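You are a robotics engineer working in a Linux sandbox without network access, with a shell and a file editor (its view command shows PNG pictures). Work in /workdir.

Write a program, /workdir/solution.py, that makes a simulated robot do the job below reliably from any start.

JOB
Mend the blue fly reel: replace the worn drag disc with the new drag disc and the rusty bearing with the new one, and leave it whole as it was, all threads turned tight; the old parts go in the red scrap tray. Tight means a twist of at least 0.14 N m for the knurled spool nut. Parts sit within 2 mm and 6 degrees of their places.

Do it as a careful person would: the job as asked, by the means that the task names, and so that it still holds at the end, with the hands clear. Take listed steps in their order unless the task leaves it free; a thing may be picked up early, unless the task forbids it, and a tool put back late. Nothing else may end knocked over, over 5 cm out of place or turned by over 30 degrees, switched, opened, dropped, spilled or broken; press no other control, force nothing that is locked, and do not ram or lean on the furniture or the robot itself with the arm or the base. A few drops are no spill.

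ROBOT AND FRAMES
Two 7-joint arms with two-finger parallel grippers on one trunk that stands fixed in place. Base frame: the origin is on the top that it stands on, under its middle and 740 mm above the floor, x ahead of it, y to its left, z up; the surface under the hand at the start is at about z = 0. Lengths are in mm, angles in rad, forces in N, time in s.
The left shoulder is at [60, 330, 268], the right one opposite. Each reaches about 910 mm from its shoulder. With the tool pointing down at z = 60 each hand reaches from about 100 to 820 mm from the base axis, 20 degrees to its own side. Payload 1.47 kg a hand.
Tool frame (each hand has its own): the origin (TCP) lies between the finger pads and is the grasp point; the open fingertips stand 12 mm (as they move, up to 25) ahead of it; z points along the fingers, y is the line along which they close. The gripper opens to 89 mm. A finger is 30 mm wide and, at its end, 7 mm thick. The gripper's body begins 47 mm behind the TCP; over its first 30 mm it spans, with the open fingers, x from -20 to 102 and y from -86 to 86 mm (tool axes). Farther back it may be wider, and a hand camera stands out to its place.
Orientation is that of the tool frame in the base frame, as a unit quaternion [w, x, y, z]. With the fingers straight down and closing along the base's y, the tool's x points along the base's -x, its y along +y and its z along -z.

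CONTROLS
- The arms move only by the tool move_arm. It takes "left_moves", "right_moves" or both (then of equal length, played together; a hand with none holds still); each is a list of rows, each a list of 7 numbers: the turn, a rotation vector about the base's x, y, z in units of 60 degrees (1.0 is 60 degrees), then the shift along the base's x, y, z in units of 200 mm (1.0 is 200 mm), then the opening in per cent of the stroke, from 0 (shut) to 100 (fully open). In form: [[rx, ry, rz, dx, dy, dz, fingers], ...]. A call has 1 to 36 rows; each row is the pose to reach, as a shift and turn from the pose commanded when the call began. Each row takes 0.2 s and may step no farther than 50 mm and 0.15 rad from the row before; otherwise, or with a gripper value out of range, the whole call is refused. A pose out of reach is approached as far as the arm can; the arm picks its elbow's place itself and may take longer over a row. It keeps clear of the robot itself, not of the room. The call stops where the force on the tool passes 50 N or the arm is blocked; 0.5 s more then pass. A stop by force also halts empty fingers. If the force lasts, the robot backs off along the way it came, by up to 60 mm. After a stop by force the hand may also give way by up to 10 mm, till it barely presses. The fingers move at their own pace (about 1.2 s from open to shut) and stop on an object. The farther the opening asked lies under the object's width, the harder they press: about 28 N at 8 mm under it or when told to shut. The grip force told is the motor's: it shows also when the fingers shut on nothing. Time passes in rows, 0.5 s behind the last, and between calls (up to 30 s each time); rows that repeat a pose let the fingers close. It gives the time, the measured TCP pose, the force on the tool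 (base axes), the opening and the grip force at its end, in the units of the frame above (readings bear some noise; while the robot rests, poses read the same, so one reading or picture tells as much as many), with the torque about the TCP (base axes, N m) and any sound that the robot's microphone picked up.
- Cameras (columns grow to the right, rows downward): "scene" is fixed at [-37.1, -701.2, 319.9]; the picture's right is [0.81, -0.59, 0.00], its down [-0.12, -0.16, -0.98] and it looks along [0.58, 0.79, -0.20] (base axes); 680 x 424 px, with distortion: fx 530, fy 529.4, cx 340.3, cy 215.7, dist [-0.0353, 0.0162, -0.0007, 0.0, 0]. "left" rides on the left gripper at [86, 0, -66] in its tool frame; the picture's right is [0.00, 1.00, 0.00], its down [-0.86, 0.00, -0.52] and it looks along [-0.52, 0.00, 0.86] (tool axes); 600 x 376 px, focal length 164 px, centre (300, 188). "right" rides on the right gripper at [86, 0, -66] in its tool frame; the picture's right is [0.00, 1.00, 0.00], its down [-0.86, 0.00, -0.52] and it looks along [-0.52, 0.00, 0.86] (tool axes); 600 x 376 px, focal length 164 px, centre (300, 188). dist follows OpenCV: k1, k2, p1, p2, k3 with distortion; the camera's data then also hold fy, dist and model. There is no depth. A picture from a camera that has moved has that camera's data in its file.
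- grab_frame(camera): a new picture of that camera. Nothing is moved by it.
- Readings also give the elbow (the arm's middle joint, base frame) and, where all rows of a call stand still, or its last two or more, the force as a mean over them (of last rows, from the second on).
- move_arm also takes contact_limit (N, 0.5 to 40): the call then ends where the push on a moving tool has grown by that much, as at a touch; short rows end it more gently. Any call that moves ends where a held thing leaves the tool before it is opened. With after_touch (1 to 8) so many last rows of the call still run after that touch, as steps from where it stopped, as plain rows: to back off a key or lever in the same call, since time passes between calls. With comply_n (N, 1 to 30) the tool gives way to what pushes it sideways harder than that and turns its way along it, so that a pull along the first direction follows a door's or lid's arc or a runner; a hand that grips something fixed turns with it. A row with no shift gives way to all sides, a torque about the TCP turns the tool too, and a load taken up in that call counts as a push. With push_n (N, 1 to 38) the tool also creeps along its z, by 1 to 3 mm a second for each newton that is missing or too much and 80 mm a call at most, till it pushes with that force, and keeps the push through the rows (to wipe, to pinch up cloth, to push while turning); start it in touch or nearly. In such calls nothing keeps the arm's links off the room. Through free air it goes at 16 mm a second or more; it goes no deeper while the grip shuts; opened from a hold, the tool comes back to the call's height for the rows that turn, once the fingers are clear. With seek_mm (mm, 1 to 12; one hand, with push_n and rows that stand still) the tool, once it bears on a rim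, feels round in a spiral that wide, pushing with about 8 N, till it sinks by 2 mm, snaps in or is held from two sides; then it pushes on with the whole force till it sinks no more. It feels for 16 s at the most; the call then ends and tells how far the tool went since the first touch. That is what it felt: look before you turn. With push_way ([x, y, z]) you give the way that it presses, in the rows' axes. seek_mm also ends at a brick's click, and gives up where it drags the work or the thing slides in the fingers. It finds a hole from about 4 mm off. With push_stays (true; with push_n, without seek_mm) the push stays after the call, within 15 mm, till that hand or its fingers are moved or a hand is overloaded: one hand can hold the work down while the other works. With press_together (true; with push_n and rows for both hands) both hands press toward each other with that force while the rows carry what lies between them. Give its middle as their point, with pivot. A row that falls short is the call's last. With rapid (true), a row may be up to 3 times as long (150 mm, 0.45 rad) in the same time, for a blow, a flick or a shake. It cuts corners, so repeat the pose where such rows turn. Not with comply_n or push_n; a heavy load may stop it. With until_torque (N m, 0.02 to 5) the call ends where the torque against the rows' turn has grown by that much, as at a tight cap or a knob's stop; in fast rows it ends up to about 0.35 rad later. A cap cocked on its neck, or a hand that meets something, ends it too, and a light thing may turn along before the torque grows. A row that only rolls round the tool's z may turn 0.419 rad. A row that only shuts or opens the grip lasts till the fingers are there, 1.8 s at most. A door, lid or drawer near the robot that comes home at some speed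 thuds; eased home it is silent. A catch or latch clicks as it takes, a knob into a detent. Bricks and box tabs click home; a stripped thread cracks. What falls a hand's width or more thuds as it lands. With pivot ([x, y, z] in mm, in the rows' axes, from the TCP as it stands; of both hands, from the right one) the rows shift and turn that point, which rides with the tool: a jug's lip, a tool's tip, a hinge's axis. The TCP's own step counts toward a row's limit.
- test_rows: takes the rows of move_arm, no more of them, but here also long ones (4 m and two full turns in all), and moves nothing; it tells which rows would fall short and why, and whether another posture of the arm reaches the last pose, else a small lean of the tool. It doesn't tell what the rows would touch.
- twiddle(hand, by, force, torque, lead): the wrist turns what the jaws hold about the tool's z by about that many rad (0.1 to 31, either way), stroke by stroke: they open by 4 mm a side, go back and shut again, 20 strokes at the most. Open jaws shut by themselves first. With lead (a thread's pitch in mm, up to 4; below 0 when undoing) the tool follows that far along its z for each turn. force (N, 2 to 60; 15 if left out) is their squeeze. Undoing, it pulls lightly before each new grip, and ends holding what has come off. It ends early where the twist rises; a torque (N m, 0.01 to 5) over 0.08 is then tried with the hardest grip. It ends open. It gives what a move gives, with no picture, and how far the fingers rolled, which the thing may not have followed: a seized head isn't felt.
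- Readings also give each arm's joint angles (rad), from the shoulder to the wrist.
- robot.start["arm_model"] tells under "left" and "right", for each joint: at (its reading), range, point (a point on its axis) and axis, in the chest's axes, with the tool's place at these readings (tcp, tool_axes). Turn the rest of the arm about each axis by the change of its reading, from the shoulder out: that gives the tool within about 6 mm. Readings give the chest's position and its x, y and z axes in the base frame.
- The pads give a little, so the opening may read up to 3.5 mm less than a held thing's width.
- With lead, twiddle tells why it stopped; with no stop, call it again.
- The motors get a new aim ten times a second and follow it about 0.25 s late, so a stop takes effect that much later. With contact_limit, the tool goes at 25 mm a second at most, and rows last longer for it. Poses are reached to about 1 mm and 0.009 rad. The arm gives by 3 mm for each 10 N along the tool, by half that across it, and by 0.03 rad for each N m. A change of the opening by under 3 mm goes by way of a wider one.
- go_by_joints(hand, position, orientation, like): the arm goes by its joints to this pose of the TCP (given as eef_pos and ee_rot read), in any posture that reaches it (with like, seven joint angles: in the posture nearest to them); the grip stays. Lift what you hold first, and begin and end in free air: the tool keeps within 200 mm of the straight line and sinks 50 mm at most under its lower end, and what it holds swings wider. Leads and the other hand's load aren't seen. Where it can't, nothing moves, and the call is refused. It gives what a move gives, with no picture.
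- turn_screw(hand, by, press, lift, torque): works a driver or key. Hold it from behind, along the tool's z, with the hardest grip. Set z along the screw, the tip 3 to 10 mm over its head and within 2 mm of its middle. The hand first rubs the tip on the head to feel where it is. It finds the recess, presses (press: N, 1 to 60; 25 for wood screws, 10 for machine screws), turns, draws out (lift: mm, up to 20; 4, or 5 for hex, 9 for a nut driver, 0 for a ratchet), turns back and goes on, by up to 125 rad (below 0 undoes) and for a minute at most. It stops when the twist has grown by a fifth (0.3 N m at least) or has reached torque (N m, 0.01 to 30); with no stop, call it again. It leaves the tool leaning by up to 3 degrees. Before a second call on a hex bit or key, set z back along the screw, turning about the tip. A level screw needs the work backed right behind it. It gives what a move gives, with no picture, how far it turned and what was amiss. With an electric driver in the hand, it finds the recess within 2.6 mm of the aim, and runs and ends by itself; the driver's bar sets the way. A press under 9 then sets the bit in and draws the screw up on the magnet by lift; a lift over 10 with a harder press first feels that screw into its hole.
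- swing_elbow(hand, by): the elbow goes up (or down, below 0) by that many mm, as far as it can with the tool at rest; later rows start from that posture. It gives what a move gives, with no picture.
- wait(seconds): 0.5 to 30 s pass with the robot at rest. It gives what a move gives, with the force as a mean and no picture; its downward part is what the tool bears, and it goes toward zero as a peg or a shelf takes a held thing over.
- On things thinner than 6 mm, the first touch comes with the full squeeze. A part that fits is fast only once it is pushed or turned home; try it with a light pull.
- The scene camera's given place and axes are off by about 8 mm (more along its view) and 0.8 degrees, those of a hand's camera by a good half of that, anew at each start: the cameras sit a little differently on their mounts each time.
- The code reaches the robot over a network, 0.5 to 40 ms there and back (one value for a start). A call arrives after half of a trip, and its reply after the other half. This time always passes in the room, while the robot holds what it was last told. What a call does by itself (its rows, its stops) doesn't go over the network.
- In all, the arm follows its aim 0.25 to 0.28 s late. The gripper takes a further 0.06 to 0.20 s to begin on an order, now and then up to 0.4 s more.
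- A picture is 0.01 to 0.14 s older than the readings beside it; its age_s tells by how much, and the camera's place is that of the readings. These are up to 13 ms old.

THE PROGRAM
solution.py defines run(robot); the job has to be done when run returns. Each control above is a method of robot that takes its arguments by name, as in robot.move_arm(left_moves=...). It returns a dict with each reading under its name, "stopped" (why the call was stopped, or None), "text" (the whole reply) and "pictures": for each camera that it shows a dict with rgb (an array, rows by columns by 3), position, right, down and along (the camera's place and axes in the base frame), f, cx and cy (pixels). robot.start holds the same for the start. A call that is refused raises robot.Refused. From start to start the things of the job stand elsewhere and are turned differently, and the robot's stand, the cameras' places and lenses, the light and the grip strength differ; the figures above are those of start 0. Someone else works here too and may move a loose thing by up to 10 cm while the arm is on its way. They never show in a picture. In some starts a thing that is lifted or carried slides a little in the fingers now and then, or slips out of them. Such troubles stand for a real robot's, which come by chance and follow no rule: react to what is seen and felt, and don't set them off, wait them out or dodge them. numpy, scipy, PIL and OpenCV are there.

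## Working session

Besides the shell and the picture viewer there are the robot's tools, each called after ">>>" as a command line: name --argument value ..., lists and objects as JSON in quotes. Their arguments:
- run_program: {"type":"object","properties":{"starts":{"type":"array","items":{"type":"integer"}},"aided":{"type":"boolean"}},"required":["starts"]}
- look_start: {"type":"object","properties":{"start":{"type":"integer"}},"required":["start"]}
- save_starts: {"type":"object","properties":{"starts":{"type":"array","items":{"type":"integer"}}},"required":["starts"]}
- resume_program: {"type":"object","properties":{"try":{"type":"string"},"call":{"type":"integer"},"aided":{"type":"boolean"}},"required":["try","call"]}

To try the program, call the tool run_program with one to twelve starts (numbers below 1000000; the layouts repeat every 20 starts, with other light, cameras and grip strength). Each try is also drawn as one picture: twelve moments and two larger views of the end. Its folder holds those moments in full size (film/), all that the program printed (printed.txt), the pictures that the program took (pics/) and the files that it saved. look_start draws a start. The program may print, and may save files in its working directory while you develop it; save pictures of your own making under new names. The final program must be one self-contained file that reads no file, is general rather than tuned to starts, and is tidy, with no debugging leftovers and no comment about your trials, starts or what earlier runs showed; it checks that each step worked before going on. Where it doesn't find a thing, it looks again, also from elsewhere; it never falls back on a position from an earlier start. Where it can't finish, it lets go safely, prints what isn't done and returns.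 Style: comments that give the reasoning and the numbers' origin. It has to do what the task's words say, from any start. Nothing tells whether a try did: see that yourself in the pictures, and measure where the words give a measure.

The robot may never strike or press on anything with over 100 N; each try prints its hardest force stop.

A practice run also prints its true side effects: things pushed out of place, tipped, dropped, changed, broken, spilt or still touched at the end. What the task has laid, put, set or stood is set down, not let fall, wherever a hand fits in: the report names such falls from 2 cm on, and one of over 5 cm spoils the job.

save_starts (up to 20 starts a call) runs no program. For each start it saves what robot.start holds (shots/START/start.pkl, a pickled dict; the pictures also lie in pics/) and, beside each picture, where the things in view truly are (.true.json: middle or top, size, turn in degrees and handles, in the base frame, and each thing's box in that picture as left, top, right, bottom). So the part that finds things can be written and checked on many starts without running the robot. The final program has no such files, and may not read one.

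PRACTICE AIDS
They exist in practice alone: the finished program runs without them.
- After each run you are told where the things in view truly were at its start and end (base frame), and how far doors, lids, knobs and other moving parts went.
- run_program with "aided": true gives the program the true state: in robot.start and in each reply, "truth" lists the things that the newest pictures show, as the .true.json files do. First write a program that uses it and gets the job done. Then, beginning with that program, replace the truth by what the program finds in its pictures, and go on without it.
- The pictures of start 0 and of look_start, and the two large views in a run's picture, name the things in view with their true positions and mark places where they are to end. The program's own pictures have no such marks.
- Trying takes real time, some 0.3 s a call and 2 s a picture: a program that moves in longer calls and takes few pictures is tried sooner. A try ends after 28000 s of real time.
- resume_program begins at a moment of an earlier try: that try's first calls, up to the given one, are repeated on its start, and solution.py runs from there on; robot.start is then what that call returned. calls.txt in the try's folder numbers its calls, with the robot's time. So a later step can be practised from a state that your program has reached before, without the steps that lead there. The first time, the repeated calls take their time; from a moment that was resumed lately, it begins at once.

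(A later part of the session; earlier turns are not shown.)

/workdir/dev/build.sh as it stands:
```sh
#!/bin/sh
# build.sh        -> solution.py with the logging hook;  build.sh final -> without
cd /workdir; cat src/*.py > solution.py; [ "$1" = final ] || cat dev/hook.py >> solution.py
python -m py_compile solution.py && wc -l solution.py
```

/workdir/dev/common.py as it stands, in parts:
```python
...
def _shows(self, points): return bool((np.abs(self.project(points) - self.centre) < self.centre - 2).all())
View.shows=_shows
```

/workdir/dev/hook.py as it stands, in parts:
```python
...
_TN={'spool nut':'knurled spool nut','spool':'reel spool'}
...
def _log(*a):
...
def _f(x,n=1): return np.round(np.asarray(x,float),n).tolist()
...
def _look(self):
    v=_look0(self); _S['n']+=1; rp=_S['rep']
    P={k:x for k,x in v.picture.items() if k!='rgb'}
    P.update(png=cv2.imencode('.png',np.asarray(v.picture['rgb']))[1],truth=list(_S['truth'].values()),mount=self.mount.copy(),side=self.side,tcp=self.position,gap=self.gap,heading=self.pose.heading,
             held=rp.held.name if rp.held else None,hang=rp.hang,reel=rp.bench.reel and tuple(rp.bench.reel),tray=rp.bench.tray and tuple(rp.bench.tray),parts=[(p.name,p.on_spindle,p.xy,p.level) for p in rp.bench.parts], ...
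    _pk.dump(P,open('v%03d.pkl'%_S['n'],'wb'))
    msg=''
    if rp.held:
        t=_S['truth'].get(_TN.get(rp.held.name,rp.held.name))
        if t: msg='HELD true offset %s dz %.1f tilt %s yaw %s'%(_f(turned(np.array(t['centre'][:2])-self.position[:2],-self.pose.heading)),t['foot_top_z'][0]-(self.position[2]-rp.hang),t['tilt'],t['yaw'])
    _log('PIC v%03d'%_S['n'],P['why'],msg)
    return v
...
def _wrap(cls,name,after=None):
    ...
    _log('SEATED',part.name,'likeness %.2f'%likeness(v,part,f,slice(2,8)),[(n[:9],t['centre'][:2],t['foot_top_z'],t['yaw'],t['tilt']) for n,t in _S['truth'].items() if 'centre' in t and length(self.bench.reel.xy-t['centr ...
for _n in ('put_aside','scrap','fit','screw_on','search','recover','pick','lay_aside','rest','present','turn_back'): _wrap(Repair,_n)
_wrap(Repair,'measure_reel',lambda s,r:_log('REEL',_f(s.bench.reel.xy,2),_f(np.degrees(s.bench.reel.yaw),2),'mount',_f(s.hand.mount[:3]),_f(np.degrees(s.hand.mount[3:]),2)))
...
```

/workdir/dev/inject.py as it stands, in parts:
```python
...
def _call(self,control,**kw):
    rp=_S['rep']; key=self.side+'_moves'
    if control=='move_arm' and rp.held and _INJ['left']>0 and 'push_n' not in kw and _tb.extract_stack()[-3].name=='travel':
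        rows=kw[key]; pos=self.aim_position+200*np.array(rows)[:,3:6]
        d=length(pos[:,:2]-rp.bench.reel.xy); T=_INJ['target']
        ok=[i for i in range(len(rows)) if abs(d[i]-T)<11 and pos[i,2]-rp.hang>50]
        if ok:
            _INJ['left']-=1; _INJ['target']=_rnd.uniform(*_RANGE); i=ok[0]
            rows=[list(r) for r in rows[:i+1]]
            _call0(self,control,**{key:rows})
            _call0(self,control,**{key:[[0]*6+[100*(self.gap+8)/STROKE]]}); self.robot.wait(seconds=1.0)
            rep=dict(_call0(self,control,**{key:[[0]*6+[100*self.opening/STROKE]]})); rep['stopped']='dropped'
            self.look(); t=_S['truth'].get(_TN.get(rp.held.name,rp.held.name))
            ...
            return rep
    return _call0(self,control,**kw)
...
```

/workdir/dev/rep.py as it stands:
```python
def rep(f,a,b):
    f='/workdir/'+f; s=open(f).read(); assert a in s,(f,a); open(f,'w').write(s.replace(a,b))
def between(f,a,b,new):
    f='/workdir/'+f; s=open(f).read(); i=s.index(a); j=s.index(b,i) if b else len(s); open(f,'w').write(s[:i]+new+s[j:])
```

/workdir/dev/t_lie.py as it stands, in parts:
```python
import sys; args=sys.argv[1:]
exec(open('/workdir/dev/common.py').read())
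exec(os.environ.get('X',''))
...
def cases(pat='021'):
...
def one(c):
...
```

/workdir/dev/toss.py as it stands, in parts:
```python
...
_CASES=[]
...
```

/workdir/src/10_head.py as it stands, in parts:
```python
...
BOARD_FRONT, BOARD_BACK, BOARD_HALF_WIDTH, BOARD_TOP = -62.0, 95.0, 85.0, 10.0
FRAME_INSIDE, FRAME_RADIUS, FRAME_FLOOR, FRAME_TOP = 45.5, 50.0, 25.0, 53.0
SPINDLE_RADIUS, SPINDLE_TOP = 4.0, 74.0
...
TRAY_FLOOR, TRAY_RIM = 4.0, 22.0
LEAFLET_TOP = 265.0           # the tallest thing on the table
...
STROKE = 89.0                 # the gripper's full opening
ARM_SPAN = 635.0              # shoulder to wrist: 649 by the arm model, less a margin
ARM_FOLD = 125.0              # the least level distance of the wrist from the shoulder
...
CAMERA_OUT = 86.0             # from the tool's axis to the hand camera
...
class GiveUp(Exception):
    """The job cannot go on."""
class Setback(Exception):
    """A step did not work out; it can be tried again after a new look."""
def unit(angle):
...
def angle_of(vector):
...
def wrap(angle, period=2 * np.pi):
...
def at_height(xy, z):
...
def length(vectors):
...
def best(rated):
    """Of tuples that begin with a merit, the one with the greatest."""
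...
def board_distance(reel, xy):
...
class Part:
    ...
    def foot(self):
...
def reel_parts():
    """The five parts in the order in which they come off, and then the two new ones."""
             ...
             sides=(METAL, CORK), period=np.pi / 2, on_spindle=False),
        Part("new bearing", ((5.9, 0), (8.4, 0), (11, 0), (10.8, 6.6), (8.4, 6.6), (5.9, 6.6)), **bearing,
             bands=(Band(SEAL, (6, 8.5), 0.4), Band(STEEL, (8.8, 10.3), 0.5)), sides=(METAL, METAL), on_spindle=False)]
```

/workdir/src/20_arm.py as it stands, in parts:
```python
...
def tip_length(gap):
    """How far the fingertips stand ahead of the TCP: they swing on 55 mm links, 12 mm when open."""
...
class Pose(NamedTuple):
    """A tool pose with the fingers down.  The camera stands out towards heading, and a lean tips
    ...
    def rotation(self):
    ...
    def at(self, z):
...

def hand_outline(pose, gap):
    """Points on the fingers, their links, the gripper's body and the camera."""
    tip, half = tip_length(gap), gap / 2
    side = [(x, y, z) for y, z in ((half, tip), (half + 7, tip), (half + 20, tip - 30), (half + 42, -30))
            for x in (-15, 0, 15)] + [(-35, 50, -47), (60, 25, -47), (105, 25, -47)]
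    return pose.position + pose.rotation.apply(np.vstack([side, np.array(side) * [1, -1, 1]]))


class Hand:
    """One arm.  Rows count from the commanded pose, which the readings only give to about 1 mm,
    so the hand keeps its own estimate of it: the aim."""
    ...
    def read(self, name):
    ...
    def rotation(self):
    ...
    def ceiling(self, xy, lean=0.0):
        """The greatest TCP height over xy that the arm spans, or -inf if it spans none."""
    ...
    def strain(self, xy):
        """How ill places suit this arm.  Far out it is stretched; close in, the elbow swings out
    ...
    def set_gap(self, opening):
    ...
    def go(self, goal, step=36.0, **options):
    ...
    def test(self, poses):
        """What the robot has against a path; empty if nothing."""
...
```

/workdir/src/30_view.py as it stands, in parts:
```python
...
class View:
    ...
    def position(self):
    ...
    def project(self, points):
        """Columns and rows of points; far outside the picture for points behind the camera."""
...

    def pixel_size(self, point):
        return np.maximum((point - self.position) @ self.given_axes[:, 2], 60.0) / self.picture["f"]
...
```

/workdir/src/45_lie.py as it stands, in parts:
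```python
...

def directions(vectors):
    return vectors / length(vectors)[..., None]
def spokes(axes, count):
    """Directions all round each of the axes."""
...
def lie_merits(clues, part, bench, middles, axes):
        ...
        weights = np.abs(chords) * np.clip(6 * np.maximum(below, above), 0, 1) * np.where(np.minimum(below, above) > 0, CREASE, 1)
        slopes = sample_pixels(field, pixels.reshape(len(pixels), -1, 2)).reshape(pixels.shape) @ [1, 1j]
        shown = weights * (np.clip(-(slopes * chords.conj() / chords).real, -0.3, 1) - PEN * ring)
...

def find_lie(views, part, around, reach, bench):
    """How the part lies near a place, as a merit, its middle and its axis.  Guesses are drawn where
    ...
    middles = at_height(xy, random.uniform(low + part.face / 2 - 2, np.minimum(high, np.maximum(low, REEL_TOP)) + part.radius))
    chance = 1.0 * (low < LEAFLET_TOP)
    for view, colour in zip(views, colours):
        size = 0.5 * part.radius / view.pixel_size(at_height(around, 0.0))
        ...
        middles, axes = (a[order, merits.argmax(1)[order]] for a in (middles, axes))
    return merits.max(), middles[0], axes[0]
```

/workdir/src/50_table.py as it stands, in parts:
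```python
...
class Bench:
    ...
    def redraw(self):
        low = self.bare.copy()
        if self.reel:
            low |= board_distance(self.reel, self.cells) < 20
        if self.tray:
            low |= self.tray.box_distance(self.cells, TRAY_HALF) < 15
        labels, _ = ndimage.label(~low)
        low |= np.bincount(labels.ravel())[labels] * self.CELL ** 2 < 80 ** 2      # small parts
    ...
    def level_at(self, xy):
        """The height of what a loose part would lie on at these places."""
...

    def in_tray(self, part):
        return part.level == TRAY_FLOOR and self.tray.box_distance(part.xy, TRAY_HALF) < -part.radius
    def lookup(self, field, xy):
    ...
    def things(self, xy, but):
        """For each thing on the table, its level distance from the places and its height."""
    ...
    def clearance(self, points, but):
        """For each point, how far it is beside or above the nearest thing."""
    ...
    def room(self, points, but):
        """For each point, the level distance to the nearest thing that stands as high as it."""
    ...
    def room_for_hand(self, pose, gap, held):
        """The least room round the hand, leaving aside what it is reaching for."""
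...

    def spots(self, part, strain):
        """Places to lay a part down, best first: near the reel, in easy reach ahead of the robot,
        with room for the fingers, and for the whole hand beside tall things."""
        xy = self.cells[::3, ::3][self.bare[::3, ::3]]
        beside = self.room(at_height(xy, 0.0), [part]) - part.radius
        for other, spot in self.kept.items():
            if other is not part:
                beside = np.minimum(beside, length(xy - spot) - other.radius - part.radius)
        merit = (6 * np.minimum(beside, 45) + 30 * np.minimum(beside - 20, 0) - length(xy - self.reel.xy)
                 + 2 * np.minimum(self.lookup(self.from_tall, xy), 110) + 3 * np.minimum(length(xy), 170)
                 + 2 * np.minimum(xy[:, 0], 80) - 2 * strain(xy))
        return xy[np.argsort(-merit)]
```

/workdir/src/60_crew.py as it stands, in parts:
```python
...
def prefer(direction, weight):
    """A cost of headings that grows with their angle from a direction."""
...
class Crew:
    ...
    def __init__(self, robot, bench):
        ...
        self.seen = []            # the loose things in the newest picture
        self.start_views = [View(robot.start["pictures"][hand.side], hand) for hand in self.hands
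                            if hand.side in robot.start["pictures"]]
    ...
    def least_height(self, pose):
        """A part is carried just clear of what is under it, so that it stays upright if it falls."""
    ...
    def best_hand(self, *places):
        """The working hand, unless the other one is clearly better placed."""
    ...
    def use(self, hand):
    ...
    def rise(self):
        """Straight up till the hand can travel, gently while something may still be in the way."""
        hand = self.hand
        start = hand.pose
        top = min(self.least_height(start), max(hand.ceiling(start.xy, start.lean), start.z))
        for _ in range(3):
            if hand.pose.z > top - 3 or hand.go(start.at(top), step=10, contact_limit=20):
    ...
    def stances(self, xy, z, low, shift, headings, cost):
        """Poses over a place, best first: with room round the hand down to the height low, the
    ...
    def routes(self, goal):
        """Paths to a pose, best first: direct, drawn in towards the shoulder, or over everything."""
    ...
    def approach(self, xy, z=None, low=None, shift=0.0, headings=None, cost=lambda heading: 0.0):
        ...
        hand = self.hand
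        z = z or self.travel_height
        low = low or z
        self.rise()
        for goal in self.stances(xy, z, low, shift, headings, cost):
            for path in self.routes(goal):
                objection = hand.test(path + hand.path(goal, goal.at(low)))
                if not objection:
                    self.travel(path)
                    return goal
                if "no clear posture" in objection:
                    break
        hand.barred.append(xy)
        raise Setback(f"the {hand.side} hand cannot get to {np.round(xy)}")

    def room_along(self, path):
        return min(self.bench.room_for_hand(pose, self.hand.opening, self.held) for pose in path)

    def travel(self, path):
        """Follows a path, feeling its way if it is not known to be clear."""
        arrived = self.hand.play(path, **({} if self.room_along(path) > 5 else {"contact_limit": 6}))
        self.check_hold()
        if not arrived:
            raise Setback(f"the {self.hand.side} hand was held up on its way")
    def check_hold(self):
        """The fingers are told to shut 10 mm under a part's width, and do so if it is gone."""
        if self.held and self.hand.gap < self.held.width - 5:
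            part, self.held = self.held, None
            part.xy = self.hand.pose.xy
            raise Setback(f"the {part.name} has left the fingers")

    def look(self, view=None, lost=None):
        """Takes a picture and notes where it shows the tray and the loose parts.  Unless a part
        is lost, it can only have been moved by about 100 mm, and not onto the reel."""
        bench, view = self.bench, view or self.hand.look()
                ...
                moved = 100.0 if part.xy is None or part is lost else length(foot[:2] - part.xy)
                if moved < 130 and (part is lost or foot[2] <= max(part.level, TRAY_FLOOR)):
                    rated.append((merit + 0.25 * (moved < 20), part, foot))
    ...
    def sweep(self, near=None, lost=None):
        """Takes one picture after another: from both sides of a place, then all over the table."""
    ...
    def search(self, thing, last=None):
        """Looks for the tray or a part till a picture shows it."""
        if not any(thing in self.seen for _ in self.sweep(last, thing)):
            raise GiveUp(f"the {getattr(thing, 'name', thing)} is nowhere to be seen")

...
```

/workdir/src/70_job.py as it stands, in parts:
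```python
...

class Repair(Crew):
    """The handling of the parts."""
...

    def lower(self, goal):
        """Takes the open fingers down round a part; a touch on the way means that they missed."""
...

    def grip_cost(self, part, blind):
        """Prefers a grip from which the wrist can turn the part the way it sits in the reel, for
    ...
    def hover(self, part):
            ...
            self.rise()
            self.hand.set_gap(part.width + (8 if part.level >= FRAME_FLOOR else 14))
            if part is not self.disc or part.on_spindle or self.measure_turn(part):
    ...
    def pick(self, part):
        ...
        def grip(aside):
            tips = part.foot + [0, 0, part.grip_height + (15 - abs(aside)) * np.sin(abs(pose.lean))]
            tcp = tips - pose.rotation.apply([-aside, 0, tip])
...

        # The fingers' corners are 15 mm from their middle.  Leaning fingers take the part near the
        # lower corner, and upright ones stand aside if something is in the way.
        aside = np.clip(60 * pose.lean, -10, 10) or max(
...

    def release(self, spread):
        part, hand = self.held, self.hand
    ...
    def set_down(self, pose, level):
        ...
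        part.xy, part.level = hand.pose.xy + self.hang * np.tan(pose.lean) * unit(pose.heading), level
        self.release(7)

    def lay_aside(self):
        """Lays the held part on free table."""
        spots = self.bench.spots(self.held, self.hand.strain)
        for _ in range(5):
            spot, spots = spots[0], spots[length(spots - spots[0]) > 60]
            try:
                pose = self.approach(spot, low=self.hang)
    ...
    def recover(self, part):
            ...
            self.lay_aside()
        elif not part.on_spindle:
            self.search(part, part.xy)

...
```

```bash
cd /workdir; python - <<'E'
exec(open('dev/rep.py').read())
f='src/10_head.py'
rep(f,"ARM_SPAN =","FINGER_HALF = 15.0            # half of a finger's width\nLEANS = np.radians(np.arange(-44, 67, 2))       # farther, the camera or the gripper's back meets the table\nARM_SPAN =")
rep(f,"((5.9, 0), (8.4, 0), (11, 0), (10.8, 6.6), (8.4, 6.6), (5.9, 6.6)), **bearing,","((3.6, 0), (5.9, 0), (8.4, 0), (11, 0), (10.8, 6.6), (8.4, 6.6), (5.9, 6.6), (3.6, 6.6)), **bearing,")
f='src/20_arm.py'
between(f,"def hand_outline","class Hand",'''def hand_outline(pose, gap):
    """Points on the fingers and their links, on the gripper's body, the camera and the wrist."""
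    finger = [(x, gap / 2 + y, tip_length(gap) - back) for x in np.linspace(-FINGER_HALF, FINGER_HALF, 7)
              for back, thick in ((0, 7), (8, 7), (17, 11), (28, 11), (42, 16), (62, 42)) for y in (0, thick)]
    side = np.array(finger + [(-20, 0, -47), (15, 0, -47), (-35, 50, -47), (60, 25, -47), (100, 25, -67),
                              (-55, 20, -81), (-35, 35, -150), (35, 35, -150), (-45, 45, -270), (45, 45, -270)])
    return pose.position + pose.rotation.apply(np.vstack([side, side * [1, -1, 1]]))


''')
f='src/50_table.py'
between(f,"        if self.reel:\n            out = length","    def in_tray",'''        if self.reel:
            level[board_distance(self.reel, xy) < 0] = BOARD_TOP
        return level

''')
between(f,"    def spots(","\n\n\n",'''    def spots(self, part, strain):
        """Some places to lay a part down, best first: near the reel, in easy reach ahead of the
        robot, with room for the fingers, and for the whole hand beside tall things."""
        xy = self.cells[::2, ::2][self.bare[::2, ::2]]
        beside = self.room(at_height(xy, 0.0), [part]) - part.radius
        for other, spot in self.kept.items():
            if other is not part:
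                beside = np.minimum(beside, length(xy - spot) - other.radius - part.radius)
        needed = 20 if part.width > part.radius / 1.5 else 10       # the fingers stay inside the spool's rim
        merit = (5 * np.minimum(beside, 2 * needed) + 30 * np.minimum(beside, needed) - length(xy - self.reel.xy)
                 + 2 * np.minimum(self.lookup(self.from_tall, xy), 110) + 3 * np.minimum(length(xy), 170)
                 + 2 * np.minimum(xy[:, 0], 80) - strain(xy))
        xy, spots = xy[np.argsort(-merit)], []
        while len(xy) and len(spots) < 6:
            spots.append(xy[0])
            xy = xy[length(xy - xy[0]) > 60]
        return spots''')
f='src/60_crew.py'
rep(f,"        top = min(self.least_height(start), max(hand.ceiling(start.xy, start.lean), start.z))\n","        top = self.least_height(start)\n")
between(f,"        hand = self.hand\n        z = z or self.travel_height","    def room_along",'''        z = z or self.travel_height
        self.rise()
        goal = self.get_over([pose.at(low or z) for pose in self.stances(xy, z, low or z, shift, headings, cost)], z)
        if goal is None:
            self.hand.barred.append(xy)
            raise Setback(f"the {self.hand.side} hand cannot get to {np.round(xy)}")
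        return goal.at(z)

    def get_over(self, goals, z):
        """Brings the hand to the height z over the first of the poses that the arm can go down to."""
        hand = self.hand
        for goal in goals:
            for path in self.routes(goal.at(z)):
                objection = hand.test(path + hand.path(goal.at(z), goal))
                if not objection:
                    self.travel(path)
                    return goal
                if "no clear posture" in objection:
                    break
        return None

''')
rep(f,'''"""The fingers are told to shut 10 mm under a part's width, and do so if it is gone."""
        if self.held and self.hand.gap < self.held.width - 5:
            part, self.held = self.held, None
            part.xy = self.hand.pose.xy
''','''"""The fingers are told to shut 10 mm or more under a part's width, and do so if it is gone."""
        if self.held and self.hand.gap < self.hand.opening + 5:
            part, self.held = self.held, None
            part.xy, part.yaw = self.hand.pose.xy, part.yaw + self.hand.pose.heading
''')
rep(f,"""the loose parts.  Unless a part
        is lost, it can only have been moved by about 100 mm, and not onto the reel.""","""the parts that lie in it or on
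        the table.  Unless a part is lost, it can only have been moved by about 100 mm.""")
rep(f,"(part is lost or foot[2] <= max(part.level, TRAY_FLOOR))","foot[2] <= TRAY_FLOOR")
rep(f,"""            raise GiveUp(f"the {getattr(thing, 'name', thing)} is nowhere to be seen")""","""            raise Setback(f"the {getattr(thing, 'name', thing)} does not show on the table")""")

f='src/45_lie.py'
rep(f,"def directions(",'''class Lie(NamedTuple):
    """How a part lies, and how well the pictures agree with that."""
    merit: float
    middle: np.ndarray        # halfway between its underside and its face
    axis: np.ndarray


def directions(''')
rep(f,"return merits.max(), middles[0], axes[0]","return Lie(merits.max(), middles[0], axes[0])")
rep(f,"def find_lie(views, part, around, reach, bench):","def find_lie(views, part, around, reach, bench, ruled_out=()):")
rep(f,"    chance = 1.0 * (low < LEAFLET_TOP)\n","    chance = 1e-9 + np.all([low < LEAFLET_TOP, *(length(xy - place) > 35 for place in ruled_out)], 0)\n")
rep(f,"        slopes = sample","        weights *= np.sqrt(part.radius / radii[..., 0])\n        slopes = sample")

open('src/65_rescue.py','w').write('''# ------------------------------------------------------------------------- getting a part back

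def landing(part, upright):
    """Given the lean at which a held part would be upright: the lean at which to let go of it, and
    how much is then left to do.  If it cannot be turned far enough to topple the right way, it is
    stood on its edge for a second go, or else laid upside down where there is more room."""
    tilts = np.abs(wrap(upright - LEANS, np.pi if part.either_way else 2 * np.pi))
    topples = tilts < np.arctan2(part.radius, part.face / 2) - 0.14
    left = np.where(topples, tilts, np.minimum(2 + 6 * np.abs(tilts - 1.53), 4 + np.pi - tilts)) + 0.4 * np.abs(LEANS)
    return LEANS[left.argmin()], left.min()


def body_distance(part, lie, points):
    """How far points are outside a part."""
    along = (points - lie.middle) @ lie.axis
    out, up = length(points - lie.middle - along[..., None] * lie.axis), along + part.face / 2
    return np.min([np.max([tube.inner - out, out - tube.outer, tube.bottom - up, up - tube.top], 0)
                   for tube in part.tubes], 0)


def pinches(part, lie):
    """The ways in which level fingers can close on a part: across a solid piece, or on the wall of
    a hollow one.  Each is a heading, a width, and points on the line halfway between the pads."""
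    for heading, tube in product(angle_of(lie.axis) + np.radians(np.arange(0, 360, 15)), part.tubes):
        across = at_height(unit(heading + np.pi / 2), 0.0)
        width = tube.outer - np.sqrt(tube.inner ** 2 - FINGER_HALF ** 2) if tube.inner else 2 * tube.outer
        line = lie.middle + np.outer(np.linspace(tube.bottom, tube.top, 5) - part.face / 2, lie.axis)
        if abs(across @ lie.axis) < 0.3 and width < STROKE - 10:
            for aside in {tube.outer - width / 2, width / 2 - tube.outer}:
                yield heading, width, line + aside * across


class Rescuer(Crew):
    """A part that has slipped may lie anywhere and anyhow: in the frame, on edge, upside down.  It
    is brought to free table and turned upright by gripping it with one lean and letting go with
    another, so that the job can go on from there."""

    def inspect(self, part, xy, reach):
        """Fits the part to pictures from all round a place, steep and slanting ones by turns."""
        self.use(self.best_hand(xy))
        hand, views, z = self.hand, [], max(self.travel_height, SPINDLE_TOP + 2 * part.radius)
        hand.go(hand.pose.at(max(z, hand.pose.z)), step=20, contact_limit=20)
        hand.set_gap(STROKE)
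        for turn, out in zip(np.linspace(-2.6, 2.6, 6), (70, 140) * 3):
            direction = hand.azimuth(xy) + turn
            poses = self.stances(xy + out * unit(direction), z, z, CAMERA_OUT, None, prefer(direction, 200))
            if self.get_over([pose for pose in poses[:6] if self.bench.room_for_hand(pose, STROKE, part) > 15], z):
                views.append(hand.look())
        views = [view for view in views if view.shows(at_height(xy, BOARD_TOP))]
        return find_lie(views or [hand.look()], part, xy, reach, self.bench)

    def locate(self, part):
        """Looks closely where the part was lost, then wherever a view from high up suggests."""
        found, visited = [], []

        def places():
            yield part.xy, 100
            for view in self.sweep(part.xy):
                guess = find_lie([view], part, view.position[:2], 0.9 * view.position[2], self.bench, visited)
                if guess.merit > 0.3:
                    yield guess.middle[:2], 40

        for xy, reach in places():
            visited.append(xy)
            lie = self.inspect(part, xy, reach)
            if lie.merit > 0.15 and length(lie.middle[:2] - xy) > 45:
                lie = self.inspect(part, lie.middle[:2], 30)
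            found.append(lie)
            if lie.merit > 0.28:
                break
        if best(found).merit < 0.15:
            raise GiveUp(f"the {part.name} is nowhere to be seen")
        return best(found)

    def awkwardness(self, pose):
        """Leaning outward lowers the wrist and folds the arm, and the wrist's turn is limited."""
        wrist = pose.heading - self.hand.azimuth(pose.xy)
        return 5 * abs(pose.lean) + 20 * max(0.0, pose.lean * np.cos(wrist) - 0.4) + 10 * max(0.0, abs(wrist) - 2.3)

    def grips(self, part, lie):
        """Ways to take the part as it lies, best first: well on the pads, with room round the
        hand, turning it as far upright as may be, and unlike those tried there before.  Each is a
        merit, the pose, the width and the lean at which to let go."""
        azimuth, rated = self.hand.azimuth(lie.middle[:2]), []
        for (heading, width, line), lean in product(pinches(part, lie), (*LEANS[2::5], LEANS[-1])):
            pose = Pose(np.zeros(2), 0.0, azimuth + wrap(heading - azimuth), lean)
            axes, tip = pose.rotation.as_matrix(), tip_length(width)
            tcps = line.mean(0) - [(x, 0, tip - depth) for x in range(-18, 19, 3) for depth in (-4, 0, 3, 6, 10)] @ axes.T
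            touched = (line - tcps[:, None]) @ axes
            on_pad = np.minimum(FINGER_HALF - np.abs(touched[..., 0]), tip - touched[..., 2])
            hold = np.clip((on_pad + 3) / 8, 0, 1).mean(1)
            points = tcps[:, None] + hand_outline(pose, width + 6)
            clear = np.minimum(self.bench.clearance(points, part), body_distance(part, lie, points)).min(1)
            merits = 40 * hold + 150 * np.minimum(hold, 0.35) + 6 * np.minimum(clear, 3) + 80 * np.minimum(clear, 0.7)
            pose = pose._replace(xy=tcps[merits.argmax(), :2], z=tcps[merits.argmax(), 2])
            end_lean, left = landing(part, lean + np.arctan2(lie.axis[:2] @ unit(heading), lie.axis[2]))
            tried = sum(length(other.position - pose.position) < 15 and abs(other.heading - pose.heading) < 0.4
                        for other in self.tried)
            rated.append((merits.max() - 25 * left - 40 * abs(axes[:, 1] @ lie.axis) - self.awkwardness(pose) - 25 * tried,
                          pose, width, end_lean))
        return sorted(rated, key=lambda grip: -grip[0])

    def salvage(self, part, lie):
        """Takes the part as it lies and sets it down on free table, as near upright as it gets."""
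        self.use(self.best_hand(part.xy))
        hand, grips = self.hand, self.grips(part, lie)[:40]
        pose = self.get_over([grip[1] for grip in grips], max(self.travel_height + 5, lie.middle[2] + part.radius + 45))
        if pose is None:
            hand.barred.append(part.xy)
            raise Setback(f"the {hand.side} hand cannot get at the {part.name}")
        self.tried.append(pose)
        width, end_lean = next(grip[2:] for grip in grips if grip[1] is pose)
        hand.set_gap(width + 6)
        self.lower(pose)
        hand.set_gap(width - 13)
        if not -6 < hand.gap - width < 3:
            hand.set_gap(width + 6)
            raise Setback(f"the fingers did not close on the {part.name}")
        rims = pose.rotation.inv().apply(lie.middle - hand.position + np.vstack([
            tube.outer * spokes(lie.axis, 24) + (z - part.face / 2) * lie.axis for tube in part.tubes for z in tube[2:]]))
        hangs = [-pose._replace(lean=lean).rotation.apply(rims)[:, 2].min() for lean in np.linspace(pose.lean, end_lean, 7)]
        self.held, self.hang, self.held_lean = part, max(hangs), 0.0
        self.rise()
        self.check_hold()

        def merit(goal):
            return (min(self.bench.room_for_hand(goal, width, part), 30) - 0.1 * length(goal.xy - spots[0])
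                    - self.awkwardness(goal) - abs(goal.heading - pose.heading))
        spots = self.bench.spots(part, hand.strain)
        goals = [Pose(xy, hangs[-1], hand.azimuth(xy) + turn, end_lean) for xy in spots for turn in np.arange(-2.5, 2.6, 0.5)]
        goal = self.get_over(sorted(goals, key=merit, reverse=True), self.travel_height)
        if goal is None:
            raise Setback(f"there is no room to turn the {part.name} over")
        self.hang = hangs[-1]
        self.set_down(goal, 0.0, doubt=12)

    def retrieve(self, part):
        """Goes on till the part lies flat on the table or in the tray, with room for the fingers."""
        for _ in range(6):
            lie = self.locate(part)
            part.xy = lie.middle[:2]
            part.level = min(float(self.bench.level_at(part.xy)), TRAY_FLOOR)
            upright = (abs(lie.axis[2]) if part.either_way else lie.axis[2]) > 0.9
            if (upright and lie.middle[2] - part.face / 2 < part.level + 3.5
                    and self.bench.room(part.foot, [part]) > part.radius + 8):
                return
            self.salvage(part, lie)
        raise Setback(f"the {part.name} does not stay upright")


''')
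f='src/70_job.py'
s=open('/workdir/'+f).read()
i=s.index("    def lower(self"); j=s.index("    def grip_cost"); lower=s[i:j]; s=s[:i]+s[j:]
i=s.index("    def release(self"); j=s.index("    def lay_aside"); s=s[:i]+s[j:]
open('/workdir/'+f,'w').write(s)
rep('src/60_crew.py',"    def look(self, view=None",lower+'''    def release(self):
        """Opens a little and draws back: along the fingers if they lean, and then up."""
        part, hand, pose = self.held, self.hand, self.hand.pose
        part.yaw = wrap(part.yaw + pose.heading)
        hand.set_gap(hand.gap + 8)
        self.held = None
        if abs(pose.lean) > 0.2:
            back = pose.position - pose.rotation.apply([0, 0, 45])
            hand.go(pose._replace(xy=back[:2], z=back[2]), step=10, contact_limit=10)
        self.rise()

    def set_down(self, pose, level, doubt=6):
        """Lowers the held part till it bears, and lets go if that is near the height expected."""
        part, hand, z = self.held, self.hand, level + self.hang
        if hand.go(pose.at(z + doubt), step=5, contact_limit=4):
            hand.go(pose.at(z - doubt), step=1.5, contact_limit=3)
        self.check_hold()
        if hand.pose.z > z + doubt + 2:
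            raise Setback(f"the {part.name} met something on its way down")
        part.xy, part.level = hand.pose.xy + tip_length(hand.gap) * np.sin(pose.lean) * unit(pose.heading), level
        self.release()

    def look(self, view=None''')
rep('src/60_crew.py',"        self.start_views =","        self.tried = []           # the poses in which it has reached for fallen parts\n        self.start_views =")
rep(f,"class Repair(Crew)","class Repair(Rescuer)")
rep(f,"self.release(7)","self.release()")
rep(f,"""        spots = self.bench.spots(self.held, self.hand.strain)
        for _ in range(5):
            spot, spots = spots[0], spots[length(spots - spots[0]) > 60]
""","""        for spot in self.bench.spots(self.held, self.hand.strain):
""")
rep(f,"""        elif not part.on_spindle:
            self.search(part, part.xy)""","""        elif not part.on_spindle:
            self.retrieve(part)""")
rep(f,"(15 - abs(aside))","(FINGER_HALF - abs(aside))")
rep(f,"""        # The fingers' corners are 15 mm from their middle.  Leaning fingers take the part near the
        # lower corner, and upright ones stand aside if something is in the way.""","""        # Leaning fingers take the part near their lower corner, and upright ones stand aside if
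        # something is in the way.""")
rep(f,"(8 if part.level >= FRAME_FLOOR else 14)","(8 if part.on_spindle else 14)")
rep('dev/hook.py',"'present','turn_back'): _wrap(Repair,_n)","""'present','turn_back','retrieve','salvage'): _wrap(Repair,_n)
_find0=find_lie; _CASES=[]
def find_lie(views,part,around,reach,*a):
    t0=_time.process_time(); lie=_find0(views,part,around,reach,*a)
    ts=[v.truth.get(_TN.get(part.name,part.name)) for v in views]; t=next((t for t in ts[::-1] if t),None)
    _log('LIE',part.name,'case %d n%d at %s merit %.2f'%(len(_CASES),len(views),_f(around,0),lie.merit),_f(lie.middle),'tilt %.0f dir %.0f'%(np.degrees(np.arccos(lie.axis[2])),np.degrees(angle_of(lie.axis))),
         t and 'TRUE %s t%s err %.1f'%(t['centre'],t['tilt'],length(lie.middle+lie.axis*(t['size'][2]-part.face)/2-t['centre'])),'cpu %.0f'%(_time.process_time()-t0))
    _CASES.append(dict(part=part.name,truth=t,close=[v.n for v in views],around=around,reach=reach,lie=tuple(lie),bare=np.packbits(a[0].bare))); _pk.dump(_CASES,open('cases.pkl','wb'))
    return lie
_lower0=Repair.lower
def _lower(self,goal):
    if self.tried and goal is self.tried[-1]:
        k,g=next((k,g) for k,g in enumerate(_S['grips']) if g[1] is goal)
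        _log('GRIP #%d merit %.0f (best %.0f)'%(k,g[0],_S['grips'][0][0]),_f(goal.position),'h%.0f rel %.0f lean %.0f -> %.0f w%.0f'%(*np.degrees([goal.heading,goal.heading-self.hand.azimuth(goal.xy),goal.lean,g[3]]),g[2]),'clear %.1f'%self.bench.clearance(hand_outline(goal,g[2]+6),_S['gp']).min())
    return _lower0(self,goal)
Repair.lower=_lower
_wrap(Repair,'grips',lambda s,r,p,l:_S.update(grips=r,gp=p))""")
rep('dev/hook.py',"rp=_S['rep']\n    P=","rp=_S['rep']; v.n=_S['n']; v.truth=_S['truth']\n    P=")
rep('src/30_view.py',"    def pixel_size(","    def shows(self, point):\n        return (np.abs(self.project(point) - self.centre) < self.centre - 15).all()\n\n    def pixel_size(")
rep('dev/common.py',"View.shows=_shows","")
E
dev/build.sh; cat > dev/t_grips.py <<'E'
import sys; A=sys.argv[1:]; __name__='x'
exec(open('/workdir/dev/t_lie.py').read())
N0=2500
for c in cases():
    if not(c['id'] in A or not A and (5<c['truth']['tilt']<175 or c['id'][-2:]=='-1')): continue
    V,b,p=views(c,'close'); lie=find_lie(V,p,np.array(c['truth']['centre'][:2]),12,b)
    r=Rescuer.__new__(Rescuer); r.bench=b; r.tried=[]; r.hand=Hand.__new__(Hand); r.hand.shoulder=np.array([60,-330.])
    t0=time.time(); g=r.grips(p,lie)[0]; pose=g[1]
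    print(c['id'],p.name,'t%d'%c['truth']['tilt'],'d%.0f z%.0f'%(length(lie.middle[:2]-b.reel.xy),lie.middle[2]),'merit %.0f rel %.0f lean %.0f -> %.0f w%.0f'%(g[0],*np.degrees([pose.heading-r.hand.azimuth(pose.xy),pose.lean,g[3]]),g[2]),'clear %.1f'%b.clearance(hand_outline(pose,g[2]+6),p).min(),'in tool',(pose.rotation.inv().apply(lie.middle-pose.position)-[0,0,tip_length(g[2])]).round(),'%.1fs'%(time.time()-t0))
E
python dev/t_grips.py
```

```text
1741 solution.py
21.0-0 spool nut t93 d117 z13 merit 135 rel -110 lean -40 -> 54 w28 clear 2.4 in tool [ 6.  0. -6.] 0.6s
21.0-1 spool t0 d107 z15 merit 148 rel -106 lean 0 -> 0 w25 clear 20.1 in tool [-9.  0. 16.] 6.0s
21.0-5 new bearing t66 d28 z37 merit 110 rel -93 lean 30 -> -30 w22 clear 1.3 in tool [-15.   0.  -3.] 0.4s
21.1-1 spool nut t0 d46 z62 merit 151 rel 31 lean 0 -> -2 w28 clear 3.4 in tool [-9.  0. -3.] 1.7s
21.1-2 spool nut t12 d38 z65 merit 152 rel -71 lean 0 -> 14 w28 clear 3.3 in tool [-9.  0. -6.] 1.7s
21.1-3 new bearing t90 d57 z25 merit 144 rel -62 lean 30 -> -44 w22 clear 2.7 in tool [12. -0. -3.] 0.4s
21.1-4 new drag disc t22 d25 z70 merit 165 rel -36 lean 20 -> 0 w50 clear 3.3 in tool [ -9.   0. -10.] 1.0s
21.10-1 spool nut t180 d142 z5 merit 82 rel 93 lean 66 -> -26 w28 clear 3.9 in tool [-15.   0.  -3.] 1.7s
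21.10-2 spool nut t155 d23 z66 merit 106 rel -2 lean 60 -> -44 w28 clear 3.1 in tool [-9. -0. -3.] 1.0s
21.10-4 new bearing t90 d36 z68 merit 151 rel -34 lean -20 -> 66 w22 clear 3.2 in tool [ 6.  0. -6.] 0.4s
21.11-1 spool nut t150 d20 z67 merit 126 rel -81 lean 66 -> -44 w28 clear 2.6 in tool [-9. -0. -6.] 0.7s
21.11-5 new drag disc t163 d105 z14 merit 117 rel -56 lean -30 -> 66 w50 clear 2.7 in tool [ 9. -0. -6.] 0.7s
21.12-1 spool nut t180 d161 z5 merit 83 rel -83 lean 66 -> -26 w28 clear 4.2 in tool [-15.   0.  -3.] 1.8s
21.12-2 spool nut t90 d124 z13 merit 142 rel -34 lean 0 -> 28 w28 clear 1.7 in tool [ -6.   0. -10.] 0.7s
21.12-10 clutch plate t106 d15 z57 merit 152 rel 138 lean 66 -> -42 w47 clear 3.2 in tool [ -9.  -0. -10.] 0.9s
21.12-11 new drag disc t29 d28 z50 merit 104 rel -57 lean 50 -> 22 w50 clear 0.5 in tool [ 6. -0.  0.] 0.7s
21.13-1 spool nut t180 d91 z16 merit 83 rel -124 lean 66 -> -28 w28 clear 2.1 in tool [-12.   0.  -3.] 1.8s
21.14-1 spool nut t180 d132 z5 merit 82 rel -74 lean 66 -> -26 w28 clear 4.1 in tool [-15.  -0.  -3.] 1.7s
21.14-8 clutch plate t15 d183 z7 merit 159 rel -20 lean 0 -> 16 w47 clear 2.3 in tool [-9. -0. -6.] 3.4s
21.14-9 worn drag disc t77 d19 z50 merit 97 rel -95 lean -40 -> 62 w50 clear 0.6 in tool [12. -0. -0.] 0.4s
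21.15-0 spool nut t157 d56 z58 merit 102 rel -9 lean 66 -> -44 w28 clear 3.1 in tool [-12.   0.  -6.] 1.0s
21.15-1 new bearing t0 d284 z27 merit 163 rel -131 lean -10 -> 0 w22 clear 3.2 in tool [ -6.  -0. -10.] 1.7s
21.15-5 new drag disc t29 d355 z16 merit 163 rel 113 lean -10 -> 16 w50 clear 3.5 in tool [ -6.   0. -10.] 0.7s
21.16-1 spool nut t0 d128 z6 merit 151 rel -110 lean 0 -> 2 w28 clear 3.5 in tool [-9.  0. -3.] 1.7s
21.16-4 new bearing t145 d73 z8 merit 152 rel -63 lean 0 -> -28 w22 clear 1.8 in tool [ 9. -0. -6.] 0.7s
21.16-5 new drag disc t164 d106 z13 merit 105 rel -155 lean -20 -> 66 w50 clear 2.7 in tool [12.  0. -3.] 1.1s
21.4-1 spool nut t0 d116 z7 merit 150 rel 113 lean 0 -> 4 w28 clear 4.2 in tool [-9. -0. -3.] 1.7s
21.4-6 new bearing t90 d53 z23 merit -98 rel -27 lean 0 -> 66 w22 clear -1.6 in tool [-0.  0.  0.] 0.4s
21.4-7 clutch plate t158 d27 z46 merit 82 rel 147 lean -20 -> 66 w47 clear 0.9 in tool [15.  0. -0.] 2.0s
21.4-9 new drag disc t43 d26 z45 merit 80 rel -101 lean 0 -> 42 w50 clear 1.7 in tool [18. -0. -6.] 0.4s
21.5-1 spool t0 d293 z16 merit 147 rel 77 lean 0 -> 2 w25 clear 32.1 in tool [-10.   0.  16.] 5.1s
21.5-8 worn drag disc t119 d33 z48 merit 65 rel -75 lean -40 -> 22 w50 clear 0.8 in tool [-18.   0.   4.] 0.4s
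21.5-9 new drag disc t17 d78 z12 merit 164 rel 120 lean 0 -> 14 w50 clear 3.6 in tool [ -6.  -0. -10.] 1.7s
21.8-1 spool nut t180 d158 z5 merit 83 rel -121 lean 66 -> -26 w28 clear 3.9 in tool [-15.   0.  -3.] 1.8s
21.8-7 new bearing t90 d106 z12 merit 137 rel -102 lean 60 -> -26 w22 clear 2.1 in tool [-9. -0. -6.] 0.4s
21.8-9 worn drag disc t166 d119 z10 merit 160 rel 22 lean 0 -> 12 w50 clear 4.7 in tool [-9.  0. -6.] 2.2s
```

```bash
cd /workdir; python - <<'E'
exec(open('dev/rep.py').read())
f='src/65_rescue.py'
between(f,"def pinches","class Rescuer",'''def pinches(part, lie):
    """The ways in which level fingers can close on a part: across a solid piece, on the wall of a
    hollow one, or on both faces.  Each is a heading, a width, and points halfway between the pads."""
    for heading, tube in product(angle_of(lie.axis) + np.radians(np.arange(0, 360, 15)), part.tubes):
        across = at_height(unit(heading + np.pi / 2), 0.0)
        width = tube.outer - np.sqrt(tube.inner ** 2 - FINGER_HALF ** 2) if tube.inner else 2 * tube.outer
        line = lie.middle + np.outer(np.linspace(tube.bottom, tube.top, 5) - part.face / 2, lie.axis)
        if abs(across @ lie.axis) < 0.3 and width < STROKE - 10:
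            for aside in {tube.outer - width / 2, width / 2 - tube.outer}:
                yield heading, width, line + aside * across
        elif abs(across @ lie.axis) > 0.85 and abs(lie.axis[:2] @ unit(heading)) < 0.1 and tube.outer >= part.radius:
            upward = directions([0, 0, 1] - lie.axis[2] * lie.axis)
            yield heading, tube.top - tube.bottom, line[2] + np.outer(tube.outer - np.linspace(2, 9, 5), upward)


''')
rep(f,"for x in range(-18, 19, 3)","for x in sorted(range(-18, 19, 3), key=abs)")
rep(f,"""            end_lean, left = landing(part, lean + np.arctan2(lie.axis[:2] @ unit(heading), lie.axis[2]))
""","""            end_lean, left = landing(part, lean + np.arctan2(lie.axis[:2] @ unit(heading), lie.axis[2]))
            askew = abs(axes[:, 1] @ lie.axis)
            if askew > 0.5:               # held by its faces, it can only be stood on its edge
                end_lean, left, askew = 0.0, 2.0, 0.3 * abs(lie.axis[2])
""")
rep(f,"40 * abs(axes[:, 1] @ lie.axis)","40 * askew")
rep(f,"merits = 40 * hold + 150 * np.minimum(hold, 0.35)","merits = 40 * hold + 150 * np.minimum(hold, 0.5)")
rep('src/60_crew.py',"self.hand.gap < self.hand.opening + 5","self.hand.gap < max(self.hand.opening + 5, 0.8)")
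rep('dev/inject.py',"=='travel':","=='travel' and not any(f.name=='salvage' for f in _tb.extract_stack()):")
E
dev/build.sh; (echo '_FIRST=[0,0,1,1,2,3,4,5,5,6,7,8]; _PER=1; _RANGE=(5,85)'; cat dev/inject.py) >> solution.py; python dev/t_grips.py 21.4-6 21.5-8 21.14-9 21.12-10
```

```text
1747 solution.py
21.12-10 clutch plate t106 d15 z57 merit 175 rel 138 lean 66 -> -42 w47 clear 3.2 in tool [ -9.  -0. -10.] 1.4s
21.14-9 worn drag disc t77 d19 z50 merit 125 rel -6 lean 0 -> 0 w9 clear 5.0 in tool [ 9. -4. 13.] 0.8s
21.4-6 new bearing t90 d53 z23 merit -86 rel 78 lean 0 -> 0 w7 clear -1.6 in tool [3. 0. 3.] 0.8s
21.5-8 worn drag disc t119 d33 z48 merit 99 rel 10 lean 0 -> 0 w9 clear 9.3 in tool [-9.  9. 14.] 0.8s
```

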